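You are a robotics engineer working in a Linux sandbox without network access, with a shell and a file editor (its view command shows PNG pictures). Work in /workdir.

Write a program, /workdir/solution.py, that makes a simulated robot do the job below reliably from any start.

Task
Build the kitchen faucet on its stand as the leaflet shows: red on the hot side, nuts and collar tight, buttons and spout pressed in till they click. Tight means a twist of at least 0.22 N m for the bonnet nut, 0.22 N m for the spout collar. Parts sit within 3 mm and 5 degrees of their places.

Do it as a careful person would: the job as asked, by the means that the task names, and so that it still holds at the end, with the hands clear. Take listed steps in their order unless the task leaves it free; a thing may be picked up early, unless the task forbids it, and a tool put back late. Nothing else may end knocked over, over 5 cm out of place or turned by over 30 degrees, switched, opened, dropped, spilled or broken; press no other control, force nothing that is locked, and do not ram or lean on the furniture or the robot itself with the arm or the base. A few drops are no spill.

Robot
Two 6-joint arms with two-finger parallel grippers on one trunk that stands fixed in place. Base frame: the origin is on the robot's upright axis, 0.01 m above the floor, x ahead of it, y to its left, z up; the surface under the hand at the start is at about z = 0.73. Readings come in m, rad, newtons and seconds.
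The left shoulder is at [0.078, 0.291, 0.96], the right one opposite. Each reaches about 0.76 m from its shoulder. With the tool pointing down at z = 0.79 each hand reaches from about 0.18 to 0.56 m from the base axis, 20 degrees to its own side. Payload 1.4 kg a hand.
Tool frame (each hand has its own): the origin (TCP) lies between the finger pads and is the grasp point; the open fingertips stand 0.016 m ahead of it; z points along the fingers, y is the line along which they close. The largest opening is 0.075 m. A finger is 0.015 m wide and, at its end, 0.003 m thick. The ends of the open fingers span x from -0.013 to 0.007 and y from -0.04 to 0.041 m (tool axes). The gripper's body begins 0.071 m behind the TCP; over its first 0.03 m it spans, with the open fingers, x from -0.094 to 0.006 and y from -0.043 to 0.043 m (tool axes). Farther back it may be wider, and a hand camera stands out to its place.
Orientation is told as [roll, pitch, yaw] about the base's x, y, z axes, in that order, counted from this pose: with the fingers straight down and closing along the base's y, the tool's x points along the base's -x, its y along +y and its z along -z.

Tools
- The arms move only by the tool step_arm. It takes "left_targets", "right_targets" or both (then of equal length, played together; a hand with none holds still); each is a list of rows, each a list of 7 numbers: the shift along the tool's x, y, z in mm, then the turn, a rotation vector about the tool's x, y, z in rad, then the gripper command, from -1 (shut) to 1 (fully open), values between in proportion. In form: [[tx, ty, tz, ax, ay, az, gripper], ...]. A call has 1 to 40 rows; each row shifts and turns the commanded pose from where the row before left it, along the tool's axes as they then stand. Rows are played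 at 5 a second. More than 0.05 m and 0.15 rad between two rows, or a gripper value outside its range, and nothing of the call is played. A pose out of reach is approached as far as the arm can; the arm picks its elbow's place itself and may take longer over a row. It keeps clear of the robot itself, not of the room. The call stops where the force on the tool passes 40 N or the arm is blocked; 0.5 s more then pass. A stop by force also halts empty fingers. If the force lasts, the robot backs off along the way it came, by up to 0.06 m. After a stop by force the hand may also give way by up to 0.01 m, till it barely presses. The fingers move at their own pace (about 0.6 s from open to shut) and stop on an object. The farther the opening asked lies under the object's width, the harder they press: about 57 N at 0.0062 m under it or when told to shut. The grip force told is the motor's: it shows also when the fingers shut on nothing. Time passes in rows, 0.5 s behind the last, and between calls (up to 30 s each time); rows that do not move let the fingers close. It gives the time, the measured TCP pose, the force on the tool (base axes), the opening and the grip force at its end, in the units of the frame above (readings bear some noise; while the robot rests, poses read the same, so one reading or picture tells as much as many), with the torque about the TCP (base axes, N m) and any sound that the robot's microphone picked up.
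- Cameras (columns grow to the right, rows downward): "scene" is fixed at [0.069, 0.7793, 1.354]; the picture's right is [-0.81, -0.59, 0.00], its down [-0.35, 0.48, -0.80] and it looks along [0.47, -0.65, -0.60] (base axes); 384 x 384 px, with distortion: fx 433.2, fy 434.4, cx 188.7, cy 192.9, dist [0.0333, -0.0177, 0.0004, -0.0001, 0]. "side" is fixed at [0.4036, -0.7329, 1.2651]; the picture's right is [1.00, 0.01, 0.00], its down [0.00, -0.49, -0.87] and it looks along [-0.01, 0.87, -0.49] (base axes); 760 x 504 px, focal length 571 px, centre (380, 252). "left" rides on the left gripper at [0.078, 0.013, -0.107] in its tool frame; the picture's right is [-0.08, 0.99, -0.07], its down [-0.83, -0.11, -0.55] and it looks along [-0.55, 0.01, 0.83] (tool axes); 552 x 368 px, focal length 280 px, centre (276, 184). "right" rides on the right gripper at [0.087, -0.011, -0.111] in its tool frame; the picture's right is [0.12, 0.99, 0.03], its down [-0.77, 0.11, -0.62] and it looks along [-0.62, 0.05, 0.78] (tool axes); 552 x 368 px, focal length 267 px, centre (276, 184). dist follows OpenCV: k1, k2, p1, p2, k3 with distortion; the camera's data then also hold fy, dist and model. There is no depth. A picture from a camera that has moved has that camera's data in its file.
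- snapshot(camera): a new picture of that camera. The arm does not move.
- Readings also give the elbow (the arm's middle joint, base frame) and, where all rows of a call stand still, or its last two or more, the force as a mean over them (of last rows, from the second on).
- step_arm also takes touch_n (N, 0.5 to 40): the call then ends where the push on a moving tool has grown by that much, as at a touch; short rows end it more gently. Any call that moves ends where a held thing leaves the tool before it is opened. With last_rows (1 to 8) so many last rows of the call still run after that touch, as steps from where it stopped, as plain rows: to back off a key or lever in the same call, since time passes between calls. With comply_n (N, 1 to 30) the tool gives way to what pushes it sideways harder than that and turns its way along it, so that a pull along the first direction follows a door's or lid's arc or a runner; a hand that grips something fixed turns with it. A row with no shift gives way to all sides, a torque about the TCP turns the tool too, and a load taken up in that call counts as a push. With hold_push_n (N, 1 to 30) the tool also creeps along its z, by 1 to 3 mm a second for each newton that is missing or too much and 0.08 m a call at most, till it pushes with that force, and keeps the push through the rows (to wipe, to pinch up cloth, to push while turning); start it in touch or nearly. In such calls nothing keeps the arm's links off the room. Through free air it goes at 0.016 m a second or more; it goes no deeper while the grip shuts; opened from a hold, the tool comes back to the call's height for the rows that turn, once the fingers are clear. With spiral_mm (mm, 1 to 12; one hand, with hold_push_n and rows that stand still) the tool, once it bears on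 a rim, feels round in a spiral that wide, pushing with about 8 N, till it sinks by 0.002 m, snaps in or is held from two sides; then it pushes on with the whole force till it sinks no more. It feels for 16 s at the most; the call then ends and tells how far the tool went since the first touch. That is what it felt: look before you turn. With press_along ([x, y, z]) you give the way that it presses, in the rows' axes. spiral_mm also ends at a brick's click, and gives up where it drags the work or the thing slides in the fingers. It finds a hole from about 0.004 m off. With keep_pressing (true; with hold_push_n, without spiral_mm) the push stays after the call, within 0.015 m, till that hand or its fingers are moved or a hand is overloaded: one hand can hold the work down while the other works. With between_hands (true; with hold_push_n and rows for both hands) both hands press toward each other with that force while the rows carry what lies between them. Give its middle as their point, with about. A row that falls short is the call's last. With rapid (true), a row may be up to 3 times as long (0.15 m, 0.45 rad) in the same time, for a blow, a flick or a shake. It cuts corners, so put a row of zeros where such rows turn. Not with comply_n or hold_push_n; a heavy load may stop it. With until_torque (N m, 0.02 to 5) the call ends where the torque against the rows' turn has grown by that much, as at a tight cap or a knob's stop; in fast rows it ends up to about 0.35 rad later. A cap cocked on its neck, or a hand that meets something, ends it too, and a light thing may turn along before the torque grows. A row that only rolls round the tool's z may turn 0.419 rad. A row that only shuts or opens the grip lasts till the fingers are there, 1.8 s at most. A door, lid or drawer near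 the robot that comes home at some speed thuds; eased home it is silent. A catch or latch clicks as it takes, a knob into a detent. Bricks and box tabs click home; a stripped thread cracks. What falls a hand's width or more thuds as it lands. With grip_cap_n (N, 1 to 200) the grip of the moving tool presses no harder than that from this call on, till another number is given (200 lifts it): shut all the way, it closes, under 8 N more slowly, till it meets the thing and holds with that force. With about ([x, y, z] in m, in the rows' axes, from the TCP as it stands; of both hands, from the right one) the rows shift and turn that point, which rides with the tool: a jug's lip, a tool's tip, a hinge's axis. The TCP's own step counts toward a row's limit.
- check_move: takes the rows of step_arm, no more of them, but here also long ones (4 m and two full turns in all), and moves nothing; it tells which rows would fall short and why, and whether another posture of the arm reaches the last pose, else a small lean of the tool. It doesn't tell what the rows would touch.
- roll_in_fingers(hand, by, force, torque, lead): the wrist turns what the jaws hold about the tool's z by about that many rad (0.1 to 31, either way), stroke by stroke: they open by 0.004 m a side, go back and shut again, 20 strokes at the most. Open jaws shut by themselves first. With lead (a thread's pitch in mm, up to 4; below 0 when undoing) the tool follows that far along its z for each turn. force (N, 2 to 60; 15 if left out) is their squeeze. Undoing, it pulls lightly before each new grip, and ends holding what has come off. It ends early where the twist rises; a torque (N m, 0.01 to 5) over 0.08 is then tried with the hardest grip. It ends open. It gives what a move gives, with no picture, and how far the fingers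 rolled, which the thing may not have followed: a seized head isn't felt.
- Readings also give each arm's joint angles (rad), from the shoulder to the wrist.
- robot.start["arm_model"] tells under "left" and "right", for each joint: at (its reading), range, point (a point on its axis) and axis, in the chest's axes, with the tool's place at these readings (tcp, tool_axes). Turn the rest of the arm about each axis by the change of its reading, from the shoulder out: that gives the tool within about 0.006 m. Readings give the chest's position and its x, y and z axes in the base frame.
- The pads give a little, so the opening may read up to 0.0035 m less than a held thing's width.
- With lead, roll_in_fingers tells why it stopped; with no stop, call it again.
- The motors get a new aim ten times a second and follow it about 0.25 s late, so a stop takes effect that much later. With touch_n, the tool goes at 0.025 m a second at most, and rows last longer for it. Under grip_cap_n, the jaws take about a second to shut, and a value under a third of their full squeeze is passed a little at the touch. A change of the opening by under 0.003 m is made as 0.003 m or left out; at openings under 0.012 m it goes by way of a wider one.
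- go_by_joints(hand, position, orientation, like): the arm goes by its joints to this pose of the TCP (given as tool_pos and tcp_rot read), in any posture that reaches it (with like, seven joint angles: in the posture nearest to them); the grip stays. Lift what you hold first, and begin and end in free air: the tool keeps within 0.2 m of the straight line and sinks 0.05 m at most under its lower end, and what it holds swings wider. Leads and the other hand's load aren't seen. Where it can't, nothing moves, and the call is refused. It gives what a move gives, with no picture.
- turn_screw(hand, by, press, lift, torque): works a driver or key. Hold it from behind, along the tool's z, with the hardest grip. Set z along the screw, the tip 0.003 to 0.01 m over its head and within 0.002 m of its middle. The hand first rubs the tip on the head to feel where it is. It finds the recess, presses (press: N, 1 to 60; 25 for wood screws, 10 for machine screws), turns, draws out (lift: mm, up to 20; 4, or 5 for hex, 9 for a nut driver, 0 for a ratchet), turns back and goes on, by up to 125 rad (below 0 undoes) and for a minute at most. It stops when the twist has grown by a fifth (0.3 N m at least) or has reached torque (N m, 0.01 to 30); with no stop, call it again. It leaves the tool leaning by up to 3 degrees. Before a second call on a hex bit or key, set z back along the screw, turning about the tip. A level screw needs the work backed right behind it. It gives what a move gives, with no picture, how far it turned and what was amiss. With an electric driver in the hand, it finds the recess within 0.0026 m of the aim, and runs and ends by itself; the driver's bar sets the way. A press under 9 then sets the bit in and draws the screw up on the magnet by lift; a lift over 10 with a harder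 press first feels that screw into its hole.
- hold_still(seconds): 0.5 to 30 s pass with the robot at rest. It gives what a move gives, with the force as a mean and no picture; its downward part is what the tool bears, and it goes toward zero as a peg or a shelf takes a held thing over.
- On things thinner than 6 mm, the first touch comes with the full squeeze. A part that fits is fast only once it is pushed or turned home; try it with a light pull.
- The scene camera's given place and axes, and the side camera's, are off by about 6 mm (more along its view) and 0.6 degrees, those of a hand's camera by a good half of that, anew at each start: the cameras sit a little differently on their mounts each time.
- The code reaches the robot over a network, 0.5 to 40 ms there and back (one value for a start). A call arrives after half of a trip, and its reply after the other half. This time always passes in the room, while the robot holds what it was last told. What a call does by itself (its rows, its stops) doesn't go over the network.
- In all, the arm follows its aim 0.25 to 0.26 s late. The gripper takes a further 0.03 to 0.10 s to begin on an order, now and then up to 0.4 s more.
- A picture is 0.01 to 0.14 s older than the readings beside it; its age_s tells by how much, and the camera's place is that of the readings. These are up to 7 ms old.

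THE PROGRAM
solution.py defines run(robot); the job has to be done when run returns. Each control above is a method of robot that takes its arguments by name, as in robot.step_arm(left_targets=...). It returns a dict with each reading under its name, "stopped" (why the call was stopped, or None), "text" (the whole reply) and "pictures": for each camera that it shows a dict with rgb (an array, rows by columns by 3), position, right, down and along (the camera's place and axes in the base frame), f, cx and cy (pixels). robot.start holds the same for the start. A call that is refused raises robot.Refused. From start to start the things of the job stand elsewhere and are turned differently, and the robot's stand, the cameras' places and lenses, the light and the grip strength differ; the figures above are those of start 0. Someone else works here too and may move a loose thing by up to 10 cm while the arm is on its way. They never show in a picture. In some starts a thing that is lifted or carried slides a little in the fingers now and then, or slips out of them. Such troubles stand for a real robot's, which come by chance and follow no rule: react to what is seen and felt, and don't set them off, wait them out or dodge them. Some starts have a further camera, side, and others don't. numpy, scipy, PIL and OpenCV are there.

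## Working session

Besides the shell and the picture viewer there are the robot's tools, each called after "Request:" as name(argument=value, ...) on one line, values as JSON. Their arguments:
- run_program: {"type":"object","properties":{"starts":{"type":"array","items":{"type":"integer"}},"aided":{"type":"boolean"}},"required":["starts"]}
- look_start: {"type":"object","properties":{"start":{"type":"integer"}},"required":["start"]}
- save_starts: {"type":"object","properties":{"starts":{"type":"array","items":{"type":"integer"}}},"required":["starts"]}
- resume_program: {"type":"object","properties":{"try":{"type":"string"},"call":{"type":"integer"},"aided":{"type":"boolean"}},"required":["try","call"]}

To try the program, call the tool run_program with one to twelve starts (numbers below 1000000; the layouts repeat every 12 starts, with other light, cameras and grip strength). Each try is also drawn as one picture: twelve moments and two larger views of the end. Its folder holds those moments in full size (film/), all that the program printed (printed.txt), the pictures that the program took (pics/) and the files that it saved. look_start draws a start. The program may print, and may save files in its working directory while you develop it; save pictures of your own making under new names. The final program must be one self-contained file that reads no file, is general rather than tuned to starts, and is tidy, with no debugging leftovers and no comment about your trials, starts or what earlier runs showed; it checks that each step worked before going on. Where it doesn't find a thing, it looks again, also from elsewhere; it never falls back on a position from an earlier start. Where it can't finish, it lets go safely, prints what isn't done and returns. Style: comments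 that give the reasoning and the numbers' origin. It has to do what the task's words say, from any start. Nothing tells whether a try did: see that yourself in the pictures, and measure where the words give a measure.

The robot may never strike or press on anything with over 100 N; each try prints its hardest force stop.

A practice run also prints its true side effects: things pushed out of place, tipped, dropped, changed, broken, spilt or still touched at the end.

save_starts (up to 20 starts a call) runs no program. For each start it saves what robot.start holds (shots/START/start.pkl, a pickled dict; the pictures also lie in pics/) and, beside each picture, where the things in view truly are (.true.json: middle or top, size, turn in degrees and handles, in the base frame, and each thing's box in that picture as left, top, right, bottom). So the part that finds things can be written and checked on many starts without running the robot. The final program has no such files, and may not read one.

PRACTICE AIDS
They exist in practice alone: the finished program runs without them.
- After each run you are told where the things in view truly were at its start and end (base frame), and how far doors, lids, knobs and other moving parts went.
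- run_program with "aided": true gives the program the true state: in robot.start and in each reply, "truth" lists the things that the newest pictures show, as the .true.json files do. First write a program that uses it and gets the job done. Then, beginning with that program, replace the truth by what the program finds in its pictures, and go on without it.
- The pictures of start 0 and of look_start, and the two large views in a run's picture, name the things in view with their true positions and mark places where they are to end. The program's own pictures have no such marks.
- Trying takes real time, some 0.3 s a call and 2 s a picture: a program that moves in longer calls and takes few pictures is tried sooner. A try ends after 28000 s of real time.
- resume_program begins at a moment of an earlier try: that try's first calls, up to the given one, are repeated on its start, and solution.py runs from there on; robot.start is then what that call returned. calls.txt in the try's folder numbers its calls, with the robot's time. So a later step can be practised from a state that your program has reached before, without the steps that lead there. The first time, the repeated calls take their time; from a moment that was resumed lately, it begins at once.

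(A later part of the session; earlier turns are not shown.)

```bash
cd /workdir && ls src dev tools && wc -l src/* && ls runs | tail -12
```

```text
dev:
m1.py
m10.py
m2.py
m3.py
m4.py
m5.py
m6.py
m7.py
m8.py
m9.py
rec.py

src:
00_head.py
10_kin.py
20_arm.py
30_shapes.py
35_parts.py
40_view.py
50_fit.py
55_calib.py
60_find.py
70_plan.py
75_move.py
80_hand.py
85_fitting.py
90_job.py

tools:
all.sh
bias.py
both.sh
build.sh
d.sh
dv.py
ed.py
expo.py
g.sh
lay.sh
lint.py
mont.py
moves.py
resume.sh
seq.py
sfm.py
starts.py
t.sh
trk.py
    25 src/00_head.py
   125 src/10_kin.py
   227 src/20_arm.py
   149 src/30_shapes.py
    74 src/35_parts.py
   119 src/40_view.py
   256 src/50_fit.py
   116 src/55_calib.py
   384 src/60_find.py
   262 src/70_plan.py
   187 src/75_move.py
   248 src/80_hand.py
   402 src/85_fitting.py
   230 src/90_job.py
  2804 total
041_start81
041_start92
042_start102
042_start103
042_start93
042_start97
042_start99
043_start100
043_start94
043_start95
043_start96
043_start98
```

```bash
cd /workdir && cat src/90_job.py && cat dev/m8.py dev/m9.py
```

```text
# ---------------------------------------------------------------------------------------------
# The job
# ---------------------------------------------------------------------------------------------

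# The leaflet's steps as (kind, colour, side), with +1 for the hot side.
STEPS = [("plate", None, 0), ("cartridge", "red", 1), ("cartridge", "blue", -1),
         ("nut", None, 1), ("nut", None, -1), ("collar", None, 0),
         ("bell", None, 1), ("bell", None, -1), ("lever", None, 1), ("lever", None, -1),
         ("button", "red", 1), ("button", "blue", -1), ("spout", None, 0)]
# A fit or a plan that has nothing to go on ends in one of the latter two.
FAILURES = (Trouble, ValueError, IndexError)
MOST_FAILURES = 8  # at one step


def survey(arms):
    """Calibrates the arms and finds the things; each one found improves the calibration."""
    try:
        scene = Scene(arms, sweep(arms, 0))
    except Trouble as trouble:
        print(f"Looking again, since {trouble}.")
        scene = Scene(arms, sweep(arms, 3))
    for _ in range(2):
        scene.find(scene.views)
        scene.adjust()
    scene.find_tall_things()
    seek_out(scene, scene.views, TABLE_AREA, 6)
    del scene.wanted["strip", None]  # only wanted as a look-alike of the parts
    scene.things += [under for thing in scene.things for under in scene.support(thing)]
    scene.find_tall_things()
    scene.find_table_spots()
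    return scene


def locate(seat):
    """The part for a seat. One that got lost is sought on the seat, where it was last, and
    then everywhere."""
    def seek_on_seat():
        with suppress(Trouble):
            seat.inspect(1)
            scene.things.append(seat.part)

    scene, views = seat.scene, []
    lost = scene.last_seen.get(seat.name)
    if seat.begun and seat.name in scene.missing:
        seat.begun = False
        seek_on_seat()
    if lost and seat.name in scene.missing:
        seek_out(scene, views, lost.place[:2] + [[-0.18], [0.18]], 3)
    if seat.name in scene.missing:
        seek_out(scene, views, TABLE_AREA, 8)
    if seat.part and seat.name in scene.missing:
        seek_on_seat()
    parts = [thing for thing in scene.things if thing.name == seat.name]
    if not parts:
        raise Trouble(f"the {seat.name[0]} is not to be found")
    return max(parts, key=lambda part: (seat.bears(part),
                                        seat.side * scene.stand.local(part.place)[1]))


AWKWARD = 5  # the cost from which on it may pay to move a part before it is fitted


def make_way(scene, cost_now, limit):
    """Turns the spout in its block if that brings some cost under a limit."""
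    best = (limit, None)
    for spout in [thing for thing in scene.things if thing.kind == "spout"]:
        stands = spout.pose
        for turn in np.radians([45, -45, 70, -70, 25, -25]):
            spout.pose = goal = stands @ spin(2, turn)
            then = cost_now(best[0])
            spout.pose = stands
            if then < best[0]:
                cost, arm, grip = plan_carry(scene, spout, stands, goal, 0, False, True, 80)
                best = min(best, (then + cost / 4, arm, spout, grip, turn), key=FIRST)
    if best[1]:
        dbg('MAKE WAY', round(best[0], 1), best[1].side, round(np.degrees(best[3].tilt)), np.degrees(best[4]))
        swivel(scene, *best[1:])
    return bool(best[1])


def set_free(scene, part):
    """Makes room round a part that is hard to take. False if there is no need or no way."""
    cost = min(ease_of(scene, part, part.pose), 40)
    if cost < AWKWARD + 2:
        return False
    if make_way(scene, lambda limit: ease_of(scene, part, part.pose, limit), cost - 4):
        return True
    if part.kind in ("cartridge", "plate"):  # the one would topple, the other leave its rest
        return False
    then, arm, tool, shift = plan_slide(scene, part, cost - 4)
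    if cost > 20 and then > AWKWARD + 2 and make_way(
            scene, lambda limit: plan_slide(scene, part, limit)[0], min(then - 1, cost - 4)):
        return True
    if not arm:
        return False
    dbg('FREE', round(then, 1), arm.side, round(np.degrees(np.arccos(-tool[2, 2]))), shift * 1000, bend_of(inverse(arm.base, tool)).round(2))
    slide(scene, arm, part, tool, shift)
    return True


def relay(seat, part, cost):
    """Moves a part to a place from which either hand can fit it at less than that cost."""
    scene = seat.scene
    nearest = [min(scene.arms, key=lambda arm: norm(arm.foot - place))
               for place in (part.place, seat.pose[:3, 3])]
    for place in free_places(scene, part, nearest, 3):
        first, arm, grip = plan_carry(scene, part, part.pose, place, 0.03, False)
        if arm:
            there = best_turn(scene, arm, part, place, grip, 0.03, False)[1] @ inv(grip.tool)
            second = plan_carry(scene, part, there, seat.pose, seat.rise)[0]
            if first + second < cost - 2.5:
                dbg('RELAY', place[:2, 3] * 1000, arm.side, round(np.degrees(grip.tilt)), round(first, 1), round(second, 1))
                pick_up(scene, arm, part, grip)
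                set_down(scene, arm, place)
                return True
    return False


def set_upright(scene, part):
    """Turns a fallen part toward upright. How it then lies remains to be seen."""
    cost, arm, grip, goal = plan_righting(scene, part)
    if not arm:
        raise Trouble(f"no hand can set the fallen {part} up")
    dbg('RIGHTING', part, round(cost, 1), arm.side, round(np.degrees(grip.tilt)), round(np.degrees(np.arccos(goal[2, 2]))), goal[:2, 3] * 1000)
    pick_up(scene, arm, part, grip)
    set_down(scene, arm, goal)
    scene.lose(part)


def take(seat):
    """Gets the seat's part into a hand, on or over the seat. Returns the arm, or nothing if
    the part was only brought nearer."""
    scene, fine = seat.scene, seat.name[0] != "spout"  # the spout is turned once it stands
    for arm in scene.arms:
        if arm.load:
            sight_grip(arm)
            break
    else:
        part = seat.part = locate(seat)
        if part.fallen and part.kind != "spout":  # that one stands nowhere but in its seat
            return set_upright(scene, part)
        rise, fine = (0.01, True) if seat.bears(part) else (seat.rise, fine)

        def plan(limit):
            return plan_carry(scene, part, part.pose, seat.pose, rise, fine, limit=limit)

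        cost, arm, grip = plan(60)
        dbg('PART', part, round(cost, 1), arm and (arm.side, round(np.degrees(grip.tilt))))
        if cost > AWKWARD and part.kind == "spout":
            if make_way(scene, lambda limit: plan(limit)[0], min(cost, 40) - 4):
                return None
        elif cost > AWKWARD and not seat.bears(part):
            if set_free(scene, part) or relay(seat, part, cost):
                return None
        if not arm:
            raise Trouble(f"no hand can take the {part} where it is")
        if seat.bears(part):
            grasp(scene, arm, part, grip)
            return arm
        pick_up(scene, arm, part, grip)
    hover(scene, arm, seat.pose, seat.rise, fine)
    return arm


def recover(seat, keep_hold):
    """After a failed step: draws the hands clear and notes if the part's place is unknown.
    A part that is not to be kept in the hand is set down; the spout stands best in the collar."""
    scene, part = seat.scene, seat.part
    stays = not seat.rise or part and part.kind == "spout" and not keep_hold \
        and norm(gap(part.pose, seat.pose)[:3]) < 0.015
    for arm in scene.arms:
        if arm.load and arm.width > 2 * MM and not stays:
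            arm.follow([raised(arm, arm.q, seat.rise * t) for t in (0.25, 0.5, 0.75, 1)], pace=0.4)
            places = [] if keep_hold and arm.holds else free_places(scene, part, [arm], 3)
            for goal in places + [part.laid(FINGERS_DOWN @ arm.hold, T[:3, 3]).pose for T in places]:
                with suppress(Trouble):
                    return set_down(scene, arm, goal)
            return
        if not arm.parked:
            let_go(arm)
    if part and part not in scene.things:
        scene.lose(part)


def install(seat):
    """Fits a seat's part until it is seen to be home; one that is there already is checked."""
    failures, placed = 0, bool(seat.part)
    for _ in range(14):
        try:
            if placed and seat.is_filled():
                return
            placed = arm = take(seat)
            if arm:
                Fitting(seat, arm).finish()
        except FAILURES as trouble:
            failures, placed = failures + 1, False
            dbg('TROUBLE', trouble if isinstance(trouble, Trouble) else traceback.format_exc())
            if failures == MOST_FAILURES:
                raise
            with suppress(*FAILURES):
                recover(seat, keep_hold=failures % 2 or seat.name[0] == "spout")
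    raise Trouble("it does not go home")


def run(robot):
    arms, seat, done = [Arm(robot, side) for side in ("left", "right")], None, 0
    try:
        scene = survey(arms)
        hot, seats = scene.hot_side(), {}
        for kind, colour, side in STEPS:
            seat = seats[kind, side] = Seat(scene, kind, colour, side * hot)
            dbg(keep(scene, n=done, hot=hot))
            install(seat)
            if kind == "button":  # pressing it can turn its lever, which has some play
                seat = seats["lever", side]
                seat.reopen()
                install(seat)
            done += 1
    except FAILURES as trouble:
        left = ", ".join(f"{colour or ''} {kind}".strip() for kind, colour, _ in STEPS[done:])
        print(f"Stopped, since {trouble}. Not fitted: {left}.")
        if seat:
            with suppress(*FAILURES):
                recover(seat, keep_hold=False)
    else:
        print("The faucet is built.")
    for arm in arms if seat else ():
        with suppress(*FAILURES):
            travel(scene, arm, arm.parking)

MOST_FAILURES=4
def main(robot):
    if 'BLOB' not in globals(): return job(robot)
    S,more=restore(robot,BLOB)
    hot=more.get('hot',1)
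    for n,(kind,colour,y) in list(enumerate(STEPS))[more['n']:LAST+1]:
        keep(S,n=n,hot=hot);install(Seat(S,kind,colour,y*hot))
        if kind=='button':
            seat=Seat(S,'lever',None,y*hot);seat.part=[t for t in S.fitted if t.kind=='lever' and seat.bears(t)][0];seat.begun=seat.looks=1;seat.reopen();install(seat)
    for a in S.arms:travel(S,a,a.parking)
    print('DONE')
MOST_FAILURES=2
def spill(S,part,tip):
    "development: drops a part tipped over"
    global grips_for
    place=free_places(S,part,[min(S.arms,key=lambda a:norm(a.foot-part.place))],1)[0]
    g0=grips_for
    if tip>100: grips_for=lambda p,f:[g for g in g0(p,f) if g.tilt>.65]
    cost,arm,grip=plan_carry(S,part,part.pose,None,0,False);grips_for=g0
    if not arm or cost>15: return
    pick_up(S,arm,part,grip)
    for h in np.arange(.04,.2,.02):
        T=np.concatenate([lifted(place,h)@spin(2,np.arange(24)*np.pi/12)@pose(turn=grip.tool[:3,1]*np.radians(tip)*s)@grip.tool for s in(1,-1)])
        T[:,:3,3]=place[:3,3]+UP*h
        c=strain(arm,T);ok=[k for k in np.argsort(c) if c[k]<6 and room_along(S,arm,inverse(arm.base,T[k:k+1]))[0]>.015]
        if ok: travel(S,arm,inverse(arm.base,T[ok[0]]));break
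    arm.load=None;arm.set_grip(.075);arm.grip=None
    arm.follow([raised(arm,arm.q,.03),raised(arm,arm.q,.06)])
    dbg('SPILT',part,tip,h,place[:2,3]*1000)
    part.pose=place
    return place
def main(robot):
    S=survey([Arm(robot,'left'),Arm(robot,'right')]);hot=S.hot_side()
    if robot.start['left_tool_pos'][0] in(.3054,.2842):
        for n in(0,1,3,5,12):
            kind,colour,y=STEPS[n];keep(S,n=n,hot=hot);install(Seat(S,kind,colour,y*hot))
        look_at(S,S.stand.point(0,0,80),2,65)
    else:
        D=[];seen=set()
        for part in [t for k in('bell','nut','button','lever','collar','cartridge','spout') for t in S.things if t.kind==k]:
            try:
                flip=part.kind not in seen and part.kind not in('cartridge','spout');seen.add(part.kind)
                if part.kind=='collar':flip=robot.start['left_tool_pos'][0]<.3
                place=spill(S,part,135 if flip else 85)
                if place is None:continue
                S.things.append(part);V=look_at(S,place[:3,3]+UP*.02,3,28);S.things.remove(part)
                with suppress(Trouble):register(S.arms,S.views,V)
                tr=[t for v in V for t in LOG[v.call][2]['truth'] if t['name'].endswith(part.kind) and not any(u.kind==part.kind and norm((u.place-t['centre'])[:2])<.03 for u in S.things)]
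                tr=min(tr,key=lambda t:norm(place[:3,3]-t['centre'])) if tr else None
                dbg('LIES',tr);D.append((copy(part),[copy(t) for t in S.things],V,tr))
                if tr:part.pose=pose([*tr['centre'][:2],S.table]);S.things.append(part)
            except Trouble as e:
                dbg('TROUBLE',e)
                for a in S.arms:
                    if a.load:let_go(a)
        for a in S.arms:a.robot=None
        for d in D:
            for v in d[2]:[vars(v).pop(k,0) for k in('marks','tones','gradients','free')]
        flat=lambda t:(t.kind,t.pose,t.size,t.colour,[])
        pickle.dump([(flat(p),[flat(t) for t in T],[(v.call,v.pose) for v in V],tr) for p,T,V,tr in D],open('drops.pkl','wb'));keep(S)
    print('DONE')
```

```bash
cd /workdir && cat src/00_head.py src/30_shapes.py src/35_parts.py
```

```text
"""Builds the kitchen faucet on its stand."""
from collections import Counter
from contextlib import suppress
from copy import copy
from functools import cache, cached_property
from itertools import combinations, product
from operator import itemgetter

import cv2
import numpy as np
from scipy import ndimage, sparse
from scipy.sparse.csgraph import connected_components
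from scipy.spatial import ConvexHull
from scipy.spatial.distance import cdist
from scipy.spatial.transform import Rotation

MM = 0.001
FIRST = itemgetter(0)
UP = np.array([0.0, 0.0, 1.0])


class Trouble(Exception):
    """A step did not work; the text says what was seen or felt."""


# ---------------------------------------------------------------------------------------------
# Shapes: convex solids (for sight lines and clearance) and edges (for fitting to pictures)
# ---------------------------------------------------------------------------------------------

class Solid:
    """The convex hull of some points, kept as planes, with upright holes (x, y, radius)."""

    def __init__(self, points, holes=()):
        self.points, self.holes = np.array(points, float), list(holes)
        planes = ConvexHull(self.points).equations
        planes = planes[np.unique(planes.round(5), axis=0, return_index=True)[1]]
        self.normals, self.offsets = planes[:, :3].T, planes[:, 3]
        self.middle = self.points.mean(axis=0)
        self.radius = norm(self.points - self.middle).max()

    def distance(self, points):
        """Never more than the true distance; below zero inside."""
        least = (points @ self.normals + self.offsets).max(axis=-1)
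        for *middle, radius in self.holes:
            least = np.maximum(least, radius - norm(points[..., :2] - middle))
        return least

    def hides(self, points, eye, swell):
        """Which sight lines from the points to the eye cross the solid, grown by swell."""
        at_point = points @ self.normals + (self.offsets - swell)
        at_eye = eye @ self.normals + (self.offsets - swell)
        with np.errstate(divide="ignore", invalid="ignore"):
            crossing = at_point / (at_point - at_eye)
        enters = np.where(at_point > at_eye, crossing, 0).max(axis=1)
        leaves = np.where(at_point < at_eye, crossing, 1).min(axis=1)
        ends = np.clip([enters, leaves], 0, 1)
        hidden = ends[0] < ends[1]
        for *middle, radius in self.holes:
            off = norm((points + ends[..., None] * (eye - points))[..., :2] - middle)
            hidden &= off.max(axis=0) > radius - swell
        return hidden

    def placed(self, T):
        return Solid(apply(T, self.points),
                     [(*apply(T, [x, y, 0])[:2], radius) for x, y, radius in self.holes])


def skin_of(corners, spacing):
    """Points all over the hull of some corners."""
    shares = np.array([(a, b, 24 - a - b) for a in range(25) for b in range(25 - a)]) / 24
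    points = np.r_[corners, (shares @ corners[ConvexHull(corners).simplices]).reshape(-1, 3)]
    return points[np.unique((points / spacing).round(), axis=0, return_index=True)[1]]


class Shape:
    """A thing's build, given in mm in its own frame (z up from its underside).

    An edge sample is a point, the edge's direction there and a signed radius: with a radius
    it stands for the outline of a round side, which depends on where one looks from."""

    def __init__(self):
        self.solids, self.edges = [], np.zeros((0, 7))
        self.groups = []

    @cached_property
    def radius(self):
        return max(norm(solid.points).max() for solid in self.solids)

    @cached_property
    def skin(self):
        return np.vstack([skin_of(solid.points, 8 * MM) for solid in self.solids])

    def joined(self, other, T):
        """This shape with another one fixed to it at a pose."""
        both = Shape()
        both.solids = self.solids + [solid.placed(T) for solid in other.solids]
        both.edges = np.r_[self.edges, np.c_[apply(T, other.edges[:, :3]),
                                             other.edges[:, 3:6] @ T[:3, :3].T, other.edges[:, 6]]]
        return both

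    def add_edges(self, points, directions, radius=0.0):
        rows = np.zeros((len(points), 7))
        rows[:, :3], rows[:, 3:6], rows[:, 6] = points * MM, directions, radius * MM
        self.edges = np.vstack([self.edges, rows])
        self.groups.append(len(rows))
        return self

    def circle(self, r, z, x=0.0, y=0.0, arc=(0, 2 * np.pi)):
        count = int(r * (arc[1] - arc[0]) / 1.2) + 1
        a = arc[0] + (np.arange(count) + 0.5) / count * (arc[1] - arc[0])
        c, s = np.cos(a), np.sin(a)
        return self.add_edges(np.c_[x + r * c, y + r * s, z + 0 * a], np.c_[-s, c, 0 * a])

    def line(self, a, b, radius=0.0, spacing=1.2):
        a, b = np.array(a, float), np.array(b, float)
        count = max(int(norm(b - a) / spacing), 3)
        points = np.linspace(a, b, count + 1)[1:-1]
        for r in {radius, -radius}:
            self.add_edges(points, unit(b - a), r)
        return self

    def lines(self, corners, **options):
        for a, b in zip(corners, corners[1:]):
            self.line(a, b, **options)
        return self

    def rectangle(self, x0, x1, y0, y1, z, **options):
        return self.lines([(x0, y0, z), (x1, y0, z), (x1, y1, z), (x0, y1, z), (x0, y0, z)],
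                          **options)

    def box(self, x0, x1, y0, y1, z0, z1):
        self.solids.append(Solid([np.array([x, y, z]) * MM for x in (x0, x1)
                                  for y in (y0, y1) for z in (z0, z1)]))
        return self

    def turned(self, profile, x=0.0, y=0.0):
        """A solid of revolution from (radius, height) pairs."""
        a = np.arange(20) * np.pi / 10
        self.solids.append(Solid(np.vstack(
            [np.c_[x + r * np.cos(a), y + r * np.sin(a), z + 0 * a] for r, z in profile]) * MM))
        return self

    def hole(self, r, *heights, y=0.0):
        """A hole through the last solid, with its edges at some heights."""
        self.solids[-1].holes.append((0, y * MM, r * MM))
        for z in heights:
            self.circle(r, z, y=y)
        return self

    def drum(self, r, z0, z1, x=0.0, y=0.0):
        """An upright cylinder with its outline and its top and bottom edges."""
        self.turned([(r, z0), (r, z1)], x, y).line((x, y, z0), (x, y, z1), r)
        return self.circle(r, z1, x, y).circle(r, z0, x, y)


def hand_solids(width):
    """Corner points of the fingers' convex pieces and of the gripper's body (tool frame)."""
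    half = width / 2 / MM - 0.5
    solids = [[(x, side * (half + y), z) for x, thick, z in piece for y in (0, thick)]
              for piece in FINGER_PIECES for side in (-1, 1)]
    solids.append([(x, y, z) for x in (-94, 6.6) for y in (-43, 43) for z in (-70, -101)])
    solids.append([(x, half + y, z) for x in (-94, 6.6) for y in (-36, 24) for z in (-61, -71)])
    return [np.array(points) * MM for points in solids]


# A finger from its tip back, as (tool x, thickness, tool z) in mm, from the hands' own pictures.
FINGER_PIECES = [
    [(6.6, 3, 16), (-3.5, 3, 16), (-17, 5, 1), (6.6, 7.5, -12), (-28, 7.5, -12)],
    [(6.6, 7.5, -12), (-28, 7.5, -12), (6.6, 19, -40), (-52, 19, -40)],
    [(6.6, 19, -40), (-52, 19, -40), (6.6, 25, -52), (-94, 25, -54), (6.6, 25, -63),
     (-94, 25, -70)],
]


PITCH = 101.6  # mm between the valve bodies
SLAB, RIM = 42.0, 72.0  # mm from the table to the stand's top and to the bodies' rims


def make_shapes():
    """The kit at its largest size, measured in hand-camera pictures from all sides."""
    stand = Shape().box(-60, 60, -155, 155, 0, SLAB).rectangle(-60, 60, -155, 155, SLAB, spacing=3)
    plate = Shape().box(-29, 29, -131, 131, 0, 12)
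    for y in (-PITCH, 0, PITCH):
        stand.drum(14.7, SLAB, RIM, y=y).hole(11.4 if y else 10, RIM, y=y)
        plate.hole(15.35, 12, 0, y=y)
    for s in (-1, 1):
        plate.line((29 * s, -120 * s, 12), (29 * s, 120 * s, 12), spacing=3)
        plate.line((19 * s, 131 * s, 12), (-19 * s, 131 * s, 12))
    cartridge = Shape().drum(10, 0, 24).drum(7.2, 24, 40).drum(2.8, 53.6, 60.2)
    cartridge.box(-4.2, 4.2, -4.2, 4.2, 40, 52).box(-14.3, 14.3, -2.5, 2.5, 19, 24)
    cartridge.rectangle(-4.2, 4.2, -4.2, 4.2, 40).rectangle(-4.2, 4.2, -4.2, 4.2, 51.8)
    for s, z in product((-1, 1), (19, 24)):
        cartridge.lines([(10 * s, -2.5 * s, z), (14.3 * s, -2.5 * s, z), (14.3 * s, 2.5 * s, z),
                         (10 * s, 2.5 * s, z)], spacing=0.8)
    for x, y in product((-4.2, 4.2), repeat=2):
        cartridge.line((x, y, 40), (x, y, 52))
    nut = Shape().drum(19.25, 0, 18.2).circle(8, 18.2).circle(15.4, 0)
    collar = Shape().drum(21.7, 0, 19.6).turned([(21.7, 19.6), (17.9, 26)])
    collar.circle(17.9, 26).circle(10.4, 26).circle(15.4, 0)
    bell = Shape().turned([(25.9, 0), (24.4, 29), (20.95, 33.1)])
    bell.circle(25.9, 0).circle(21.2, 0).circle(24.4, 29).circle(20.95, 33.1).circle(8.45, 33.1)
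    bell.line((0, 0, 0), (0, 0, 14), 25.5).line((0, 0, 14), (0, 0, 28), 24.9)
    lever = Shape().drum(19, 0, 9).turned([(19, 9), (16.9, 15.7)]).circle(16.9, 15.7)
    lever.rectangle(-4.55, 4.55, -4.55, 4.55, 15.7).box(15, 69, -6, 6, 5, 12.5)
    lever.lines([(20, -5, 13.3), (68, -5, 13.3), (68, 5, 13.3), (20, 5, 13.3)])
    lever.line((20, 0, 9), (67, 0, 9), 7.2).rectangle(-4.55, 4.55, -4.55, 4.55, 0)
    button = Shape().drum(10.95, 0, 9).turned([(10.95, 9), (9, 10.85)])
    button.circle(9, 10.85).circle(3.2, 0)
    spout = Shape().drum(8.25, 2, 26).circle(6.5, 0).drum(14, 26, 35).circle(11, 40.5)
    spout.turned([(14, 35), (11, 40.5)]).turned([(9.7, 40), (9.7, 113)]).drum(11, 90, 105, x=-110)
    for z in (6.5, 8.3, 13.5, 15.3):  # the two seals
        spout.circle(8.25, z)
    a = np.linspace(0, np.pi, 13)
    spout.lines(np.r_[[(0, 0, 41)], np.c_[55 * np.cos(a) - 55, 0 * a, 113 + 55 * np.sin(a)]],
                radius=9.7)
    ring = np.c_[np.cos(2 * a), np.sin(2 * a)] * 9.7
    for ends in zip(a, a[1:]):
        spout.solids.append(Solid(np.array([((55 + out) * np.cos(b) - 55, y, 113 + (55 + out)
                                             * np.sin(b)) for b in ends for out, y in ring]) * MM))
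    block = Shape().turned([(42, 0), (42, 26)])  # a square one at any turn
    strip = Shape().box(-25, 25, -57, 57, 0, 9).rectangle(-25, 25, -57, 57, 9, spacing=2)
    strip.circle(10.7, 9, y=-30).circle(10.7, 9, y=30)
    rest = Shape().box(-35, 35, -57, -45, 0, 12).box(-35, 35, 45, 57, 0, 12).box(-6, 6, -45, 45, 0, 6)
    shelf = Shape().box(-150, 166, -438, 438, 800, 862)  # the robot's own, in the base frame
    fingers = Shape()
    for s in (-1, 1):
        fingers.lines([(x, s * y, z) for x, y, z in [
            (-42, 38.4, -29.5), (-16.5, 37.1, 0.8), (-3.5, 36.9, 14), (6.6, 37, 13.8),
            (6.6, 39.5, 14.1), (6.6, 44.3, -12.4), (6.6, 60.1, -50.5)]], spacing=0.8)
    return dict(stand=stand, plate=plate, cartridge=cartridge, nut=nut, collar=collar, bell=bell,
                lever=lever, button=button, spout=spout, block=block, strip=strip, rest=rest,
                shelf=shelf, fingers=fingers)


SHAPES = make_shapes()


# Each part's weight (N) and where it acts (mm).
WEIGHTS = {"plate": (1.5, (0, 0, 6)), "cartridge": (0.3, (0, 0, 20)), "nut": (0.3, (0, 0, 9)),
           "collar": (0.4, (0, 0, 12)), "bell": (0.4, (0, 0, 18)), "lever": (0.5, (12, 0, 8)),
           "button": (0.0, (0, 0, 5)), "spout": (2.0, (-35, 0, 105))}

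# The ways in which a part may lie after a fall, as far as the hands can set it up again.
ON_SIDE, FLIPPED = spin(1, np.pi / 2), spin(1, np.pi)
LIES = {"nut": [ON_SIDE, FLIPPED], "collar": [ON_SIDE, FLIPPED], "button": [ON_SIDE, FLIPPED],
        "bell": [spin(1, 1.62), FLIPPED], "cartridge": [spin(0, np.pi / 2)], "plate": [],
        "lever": [FLIPPED], "spout": [*spin(0, [1.6, -1.6])]}
```

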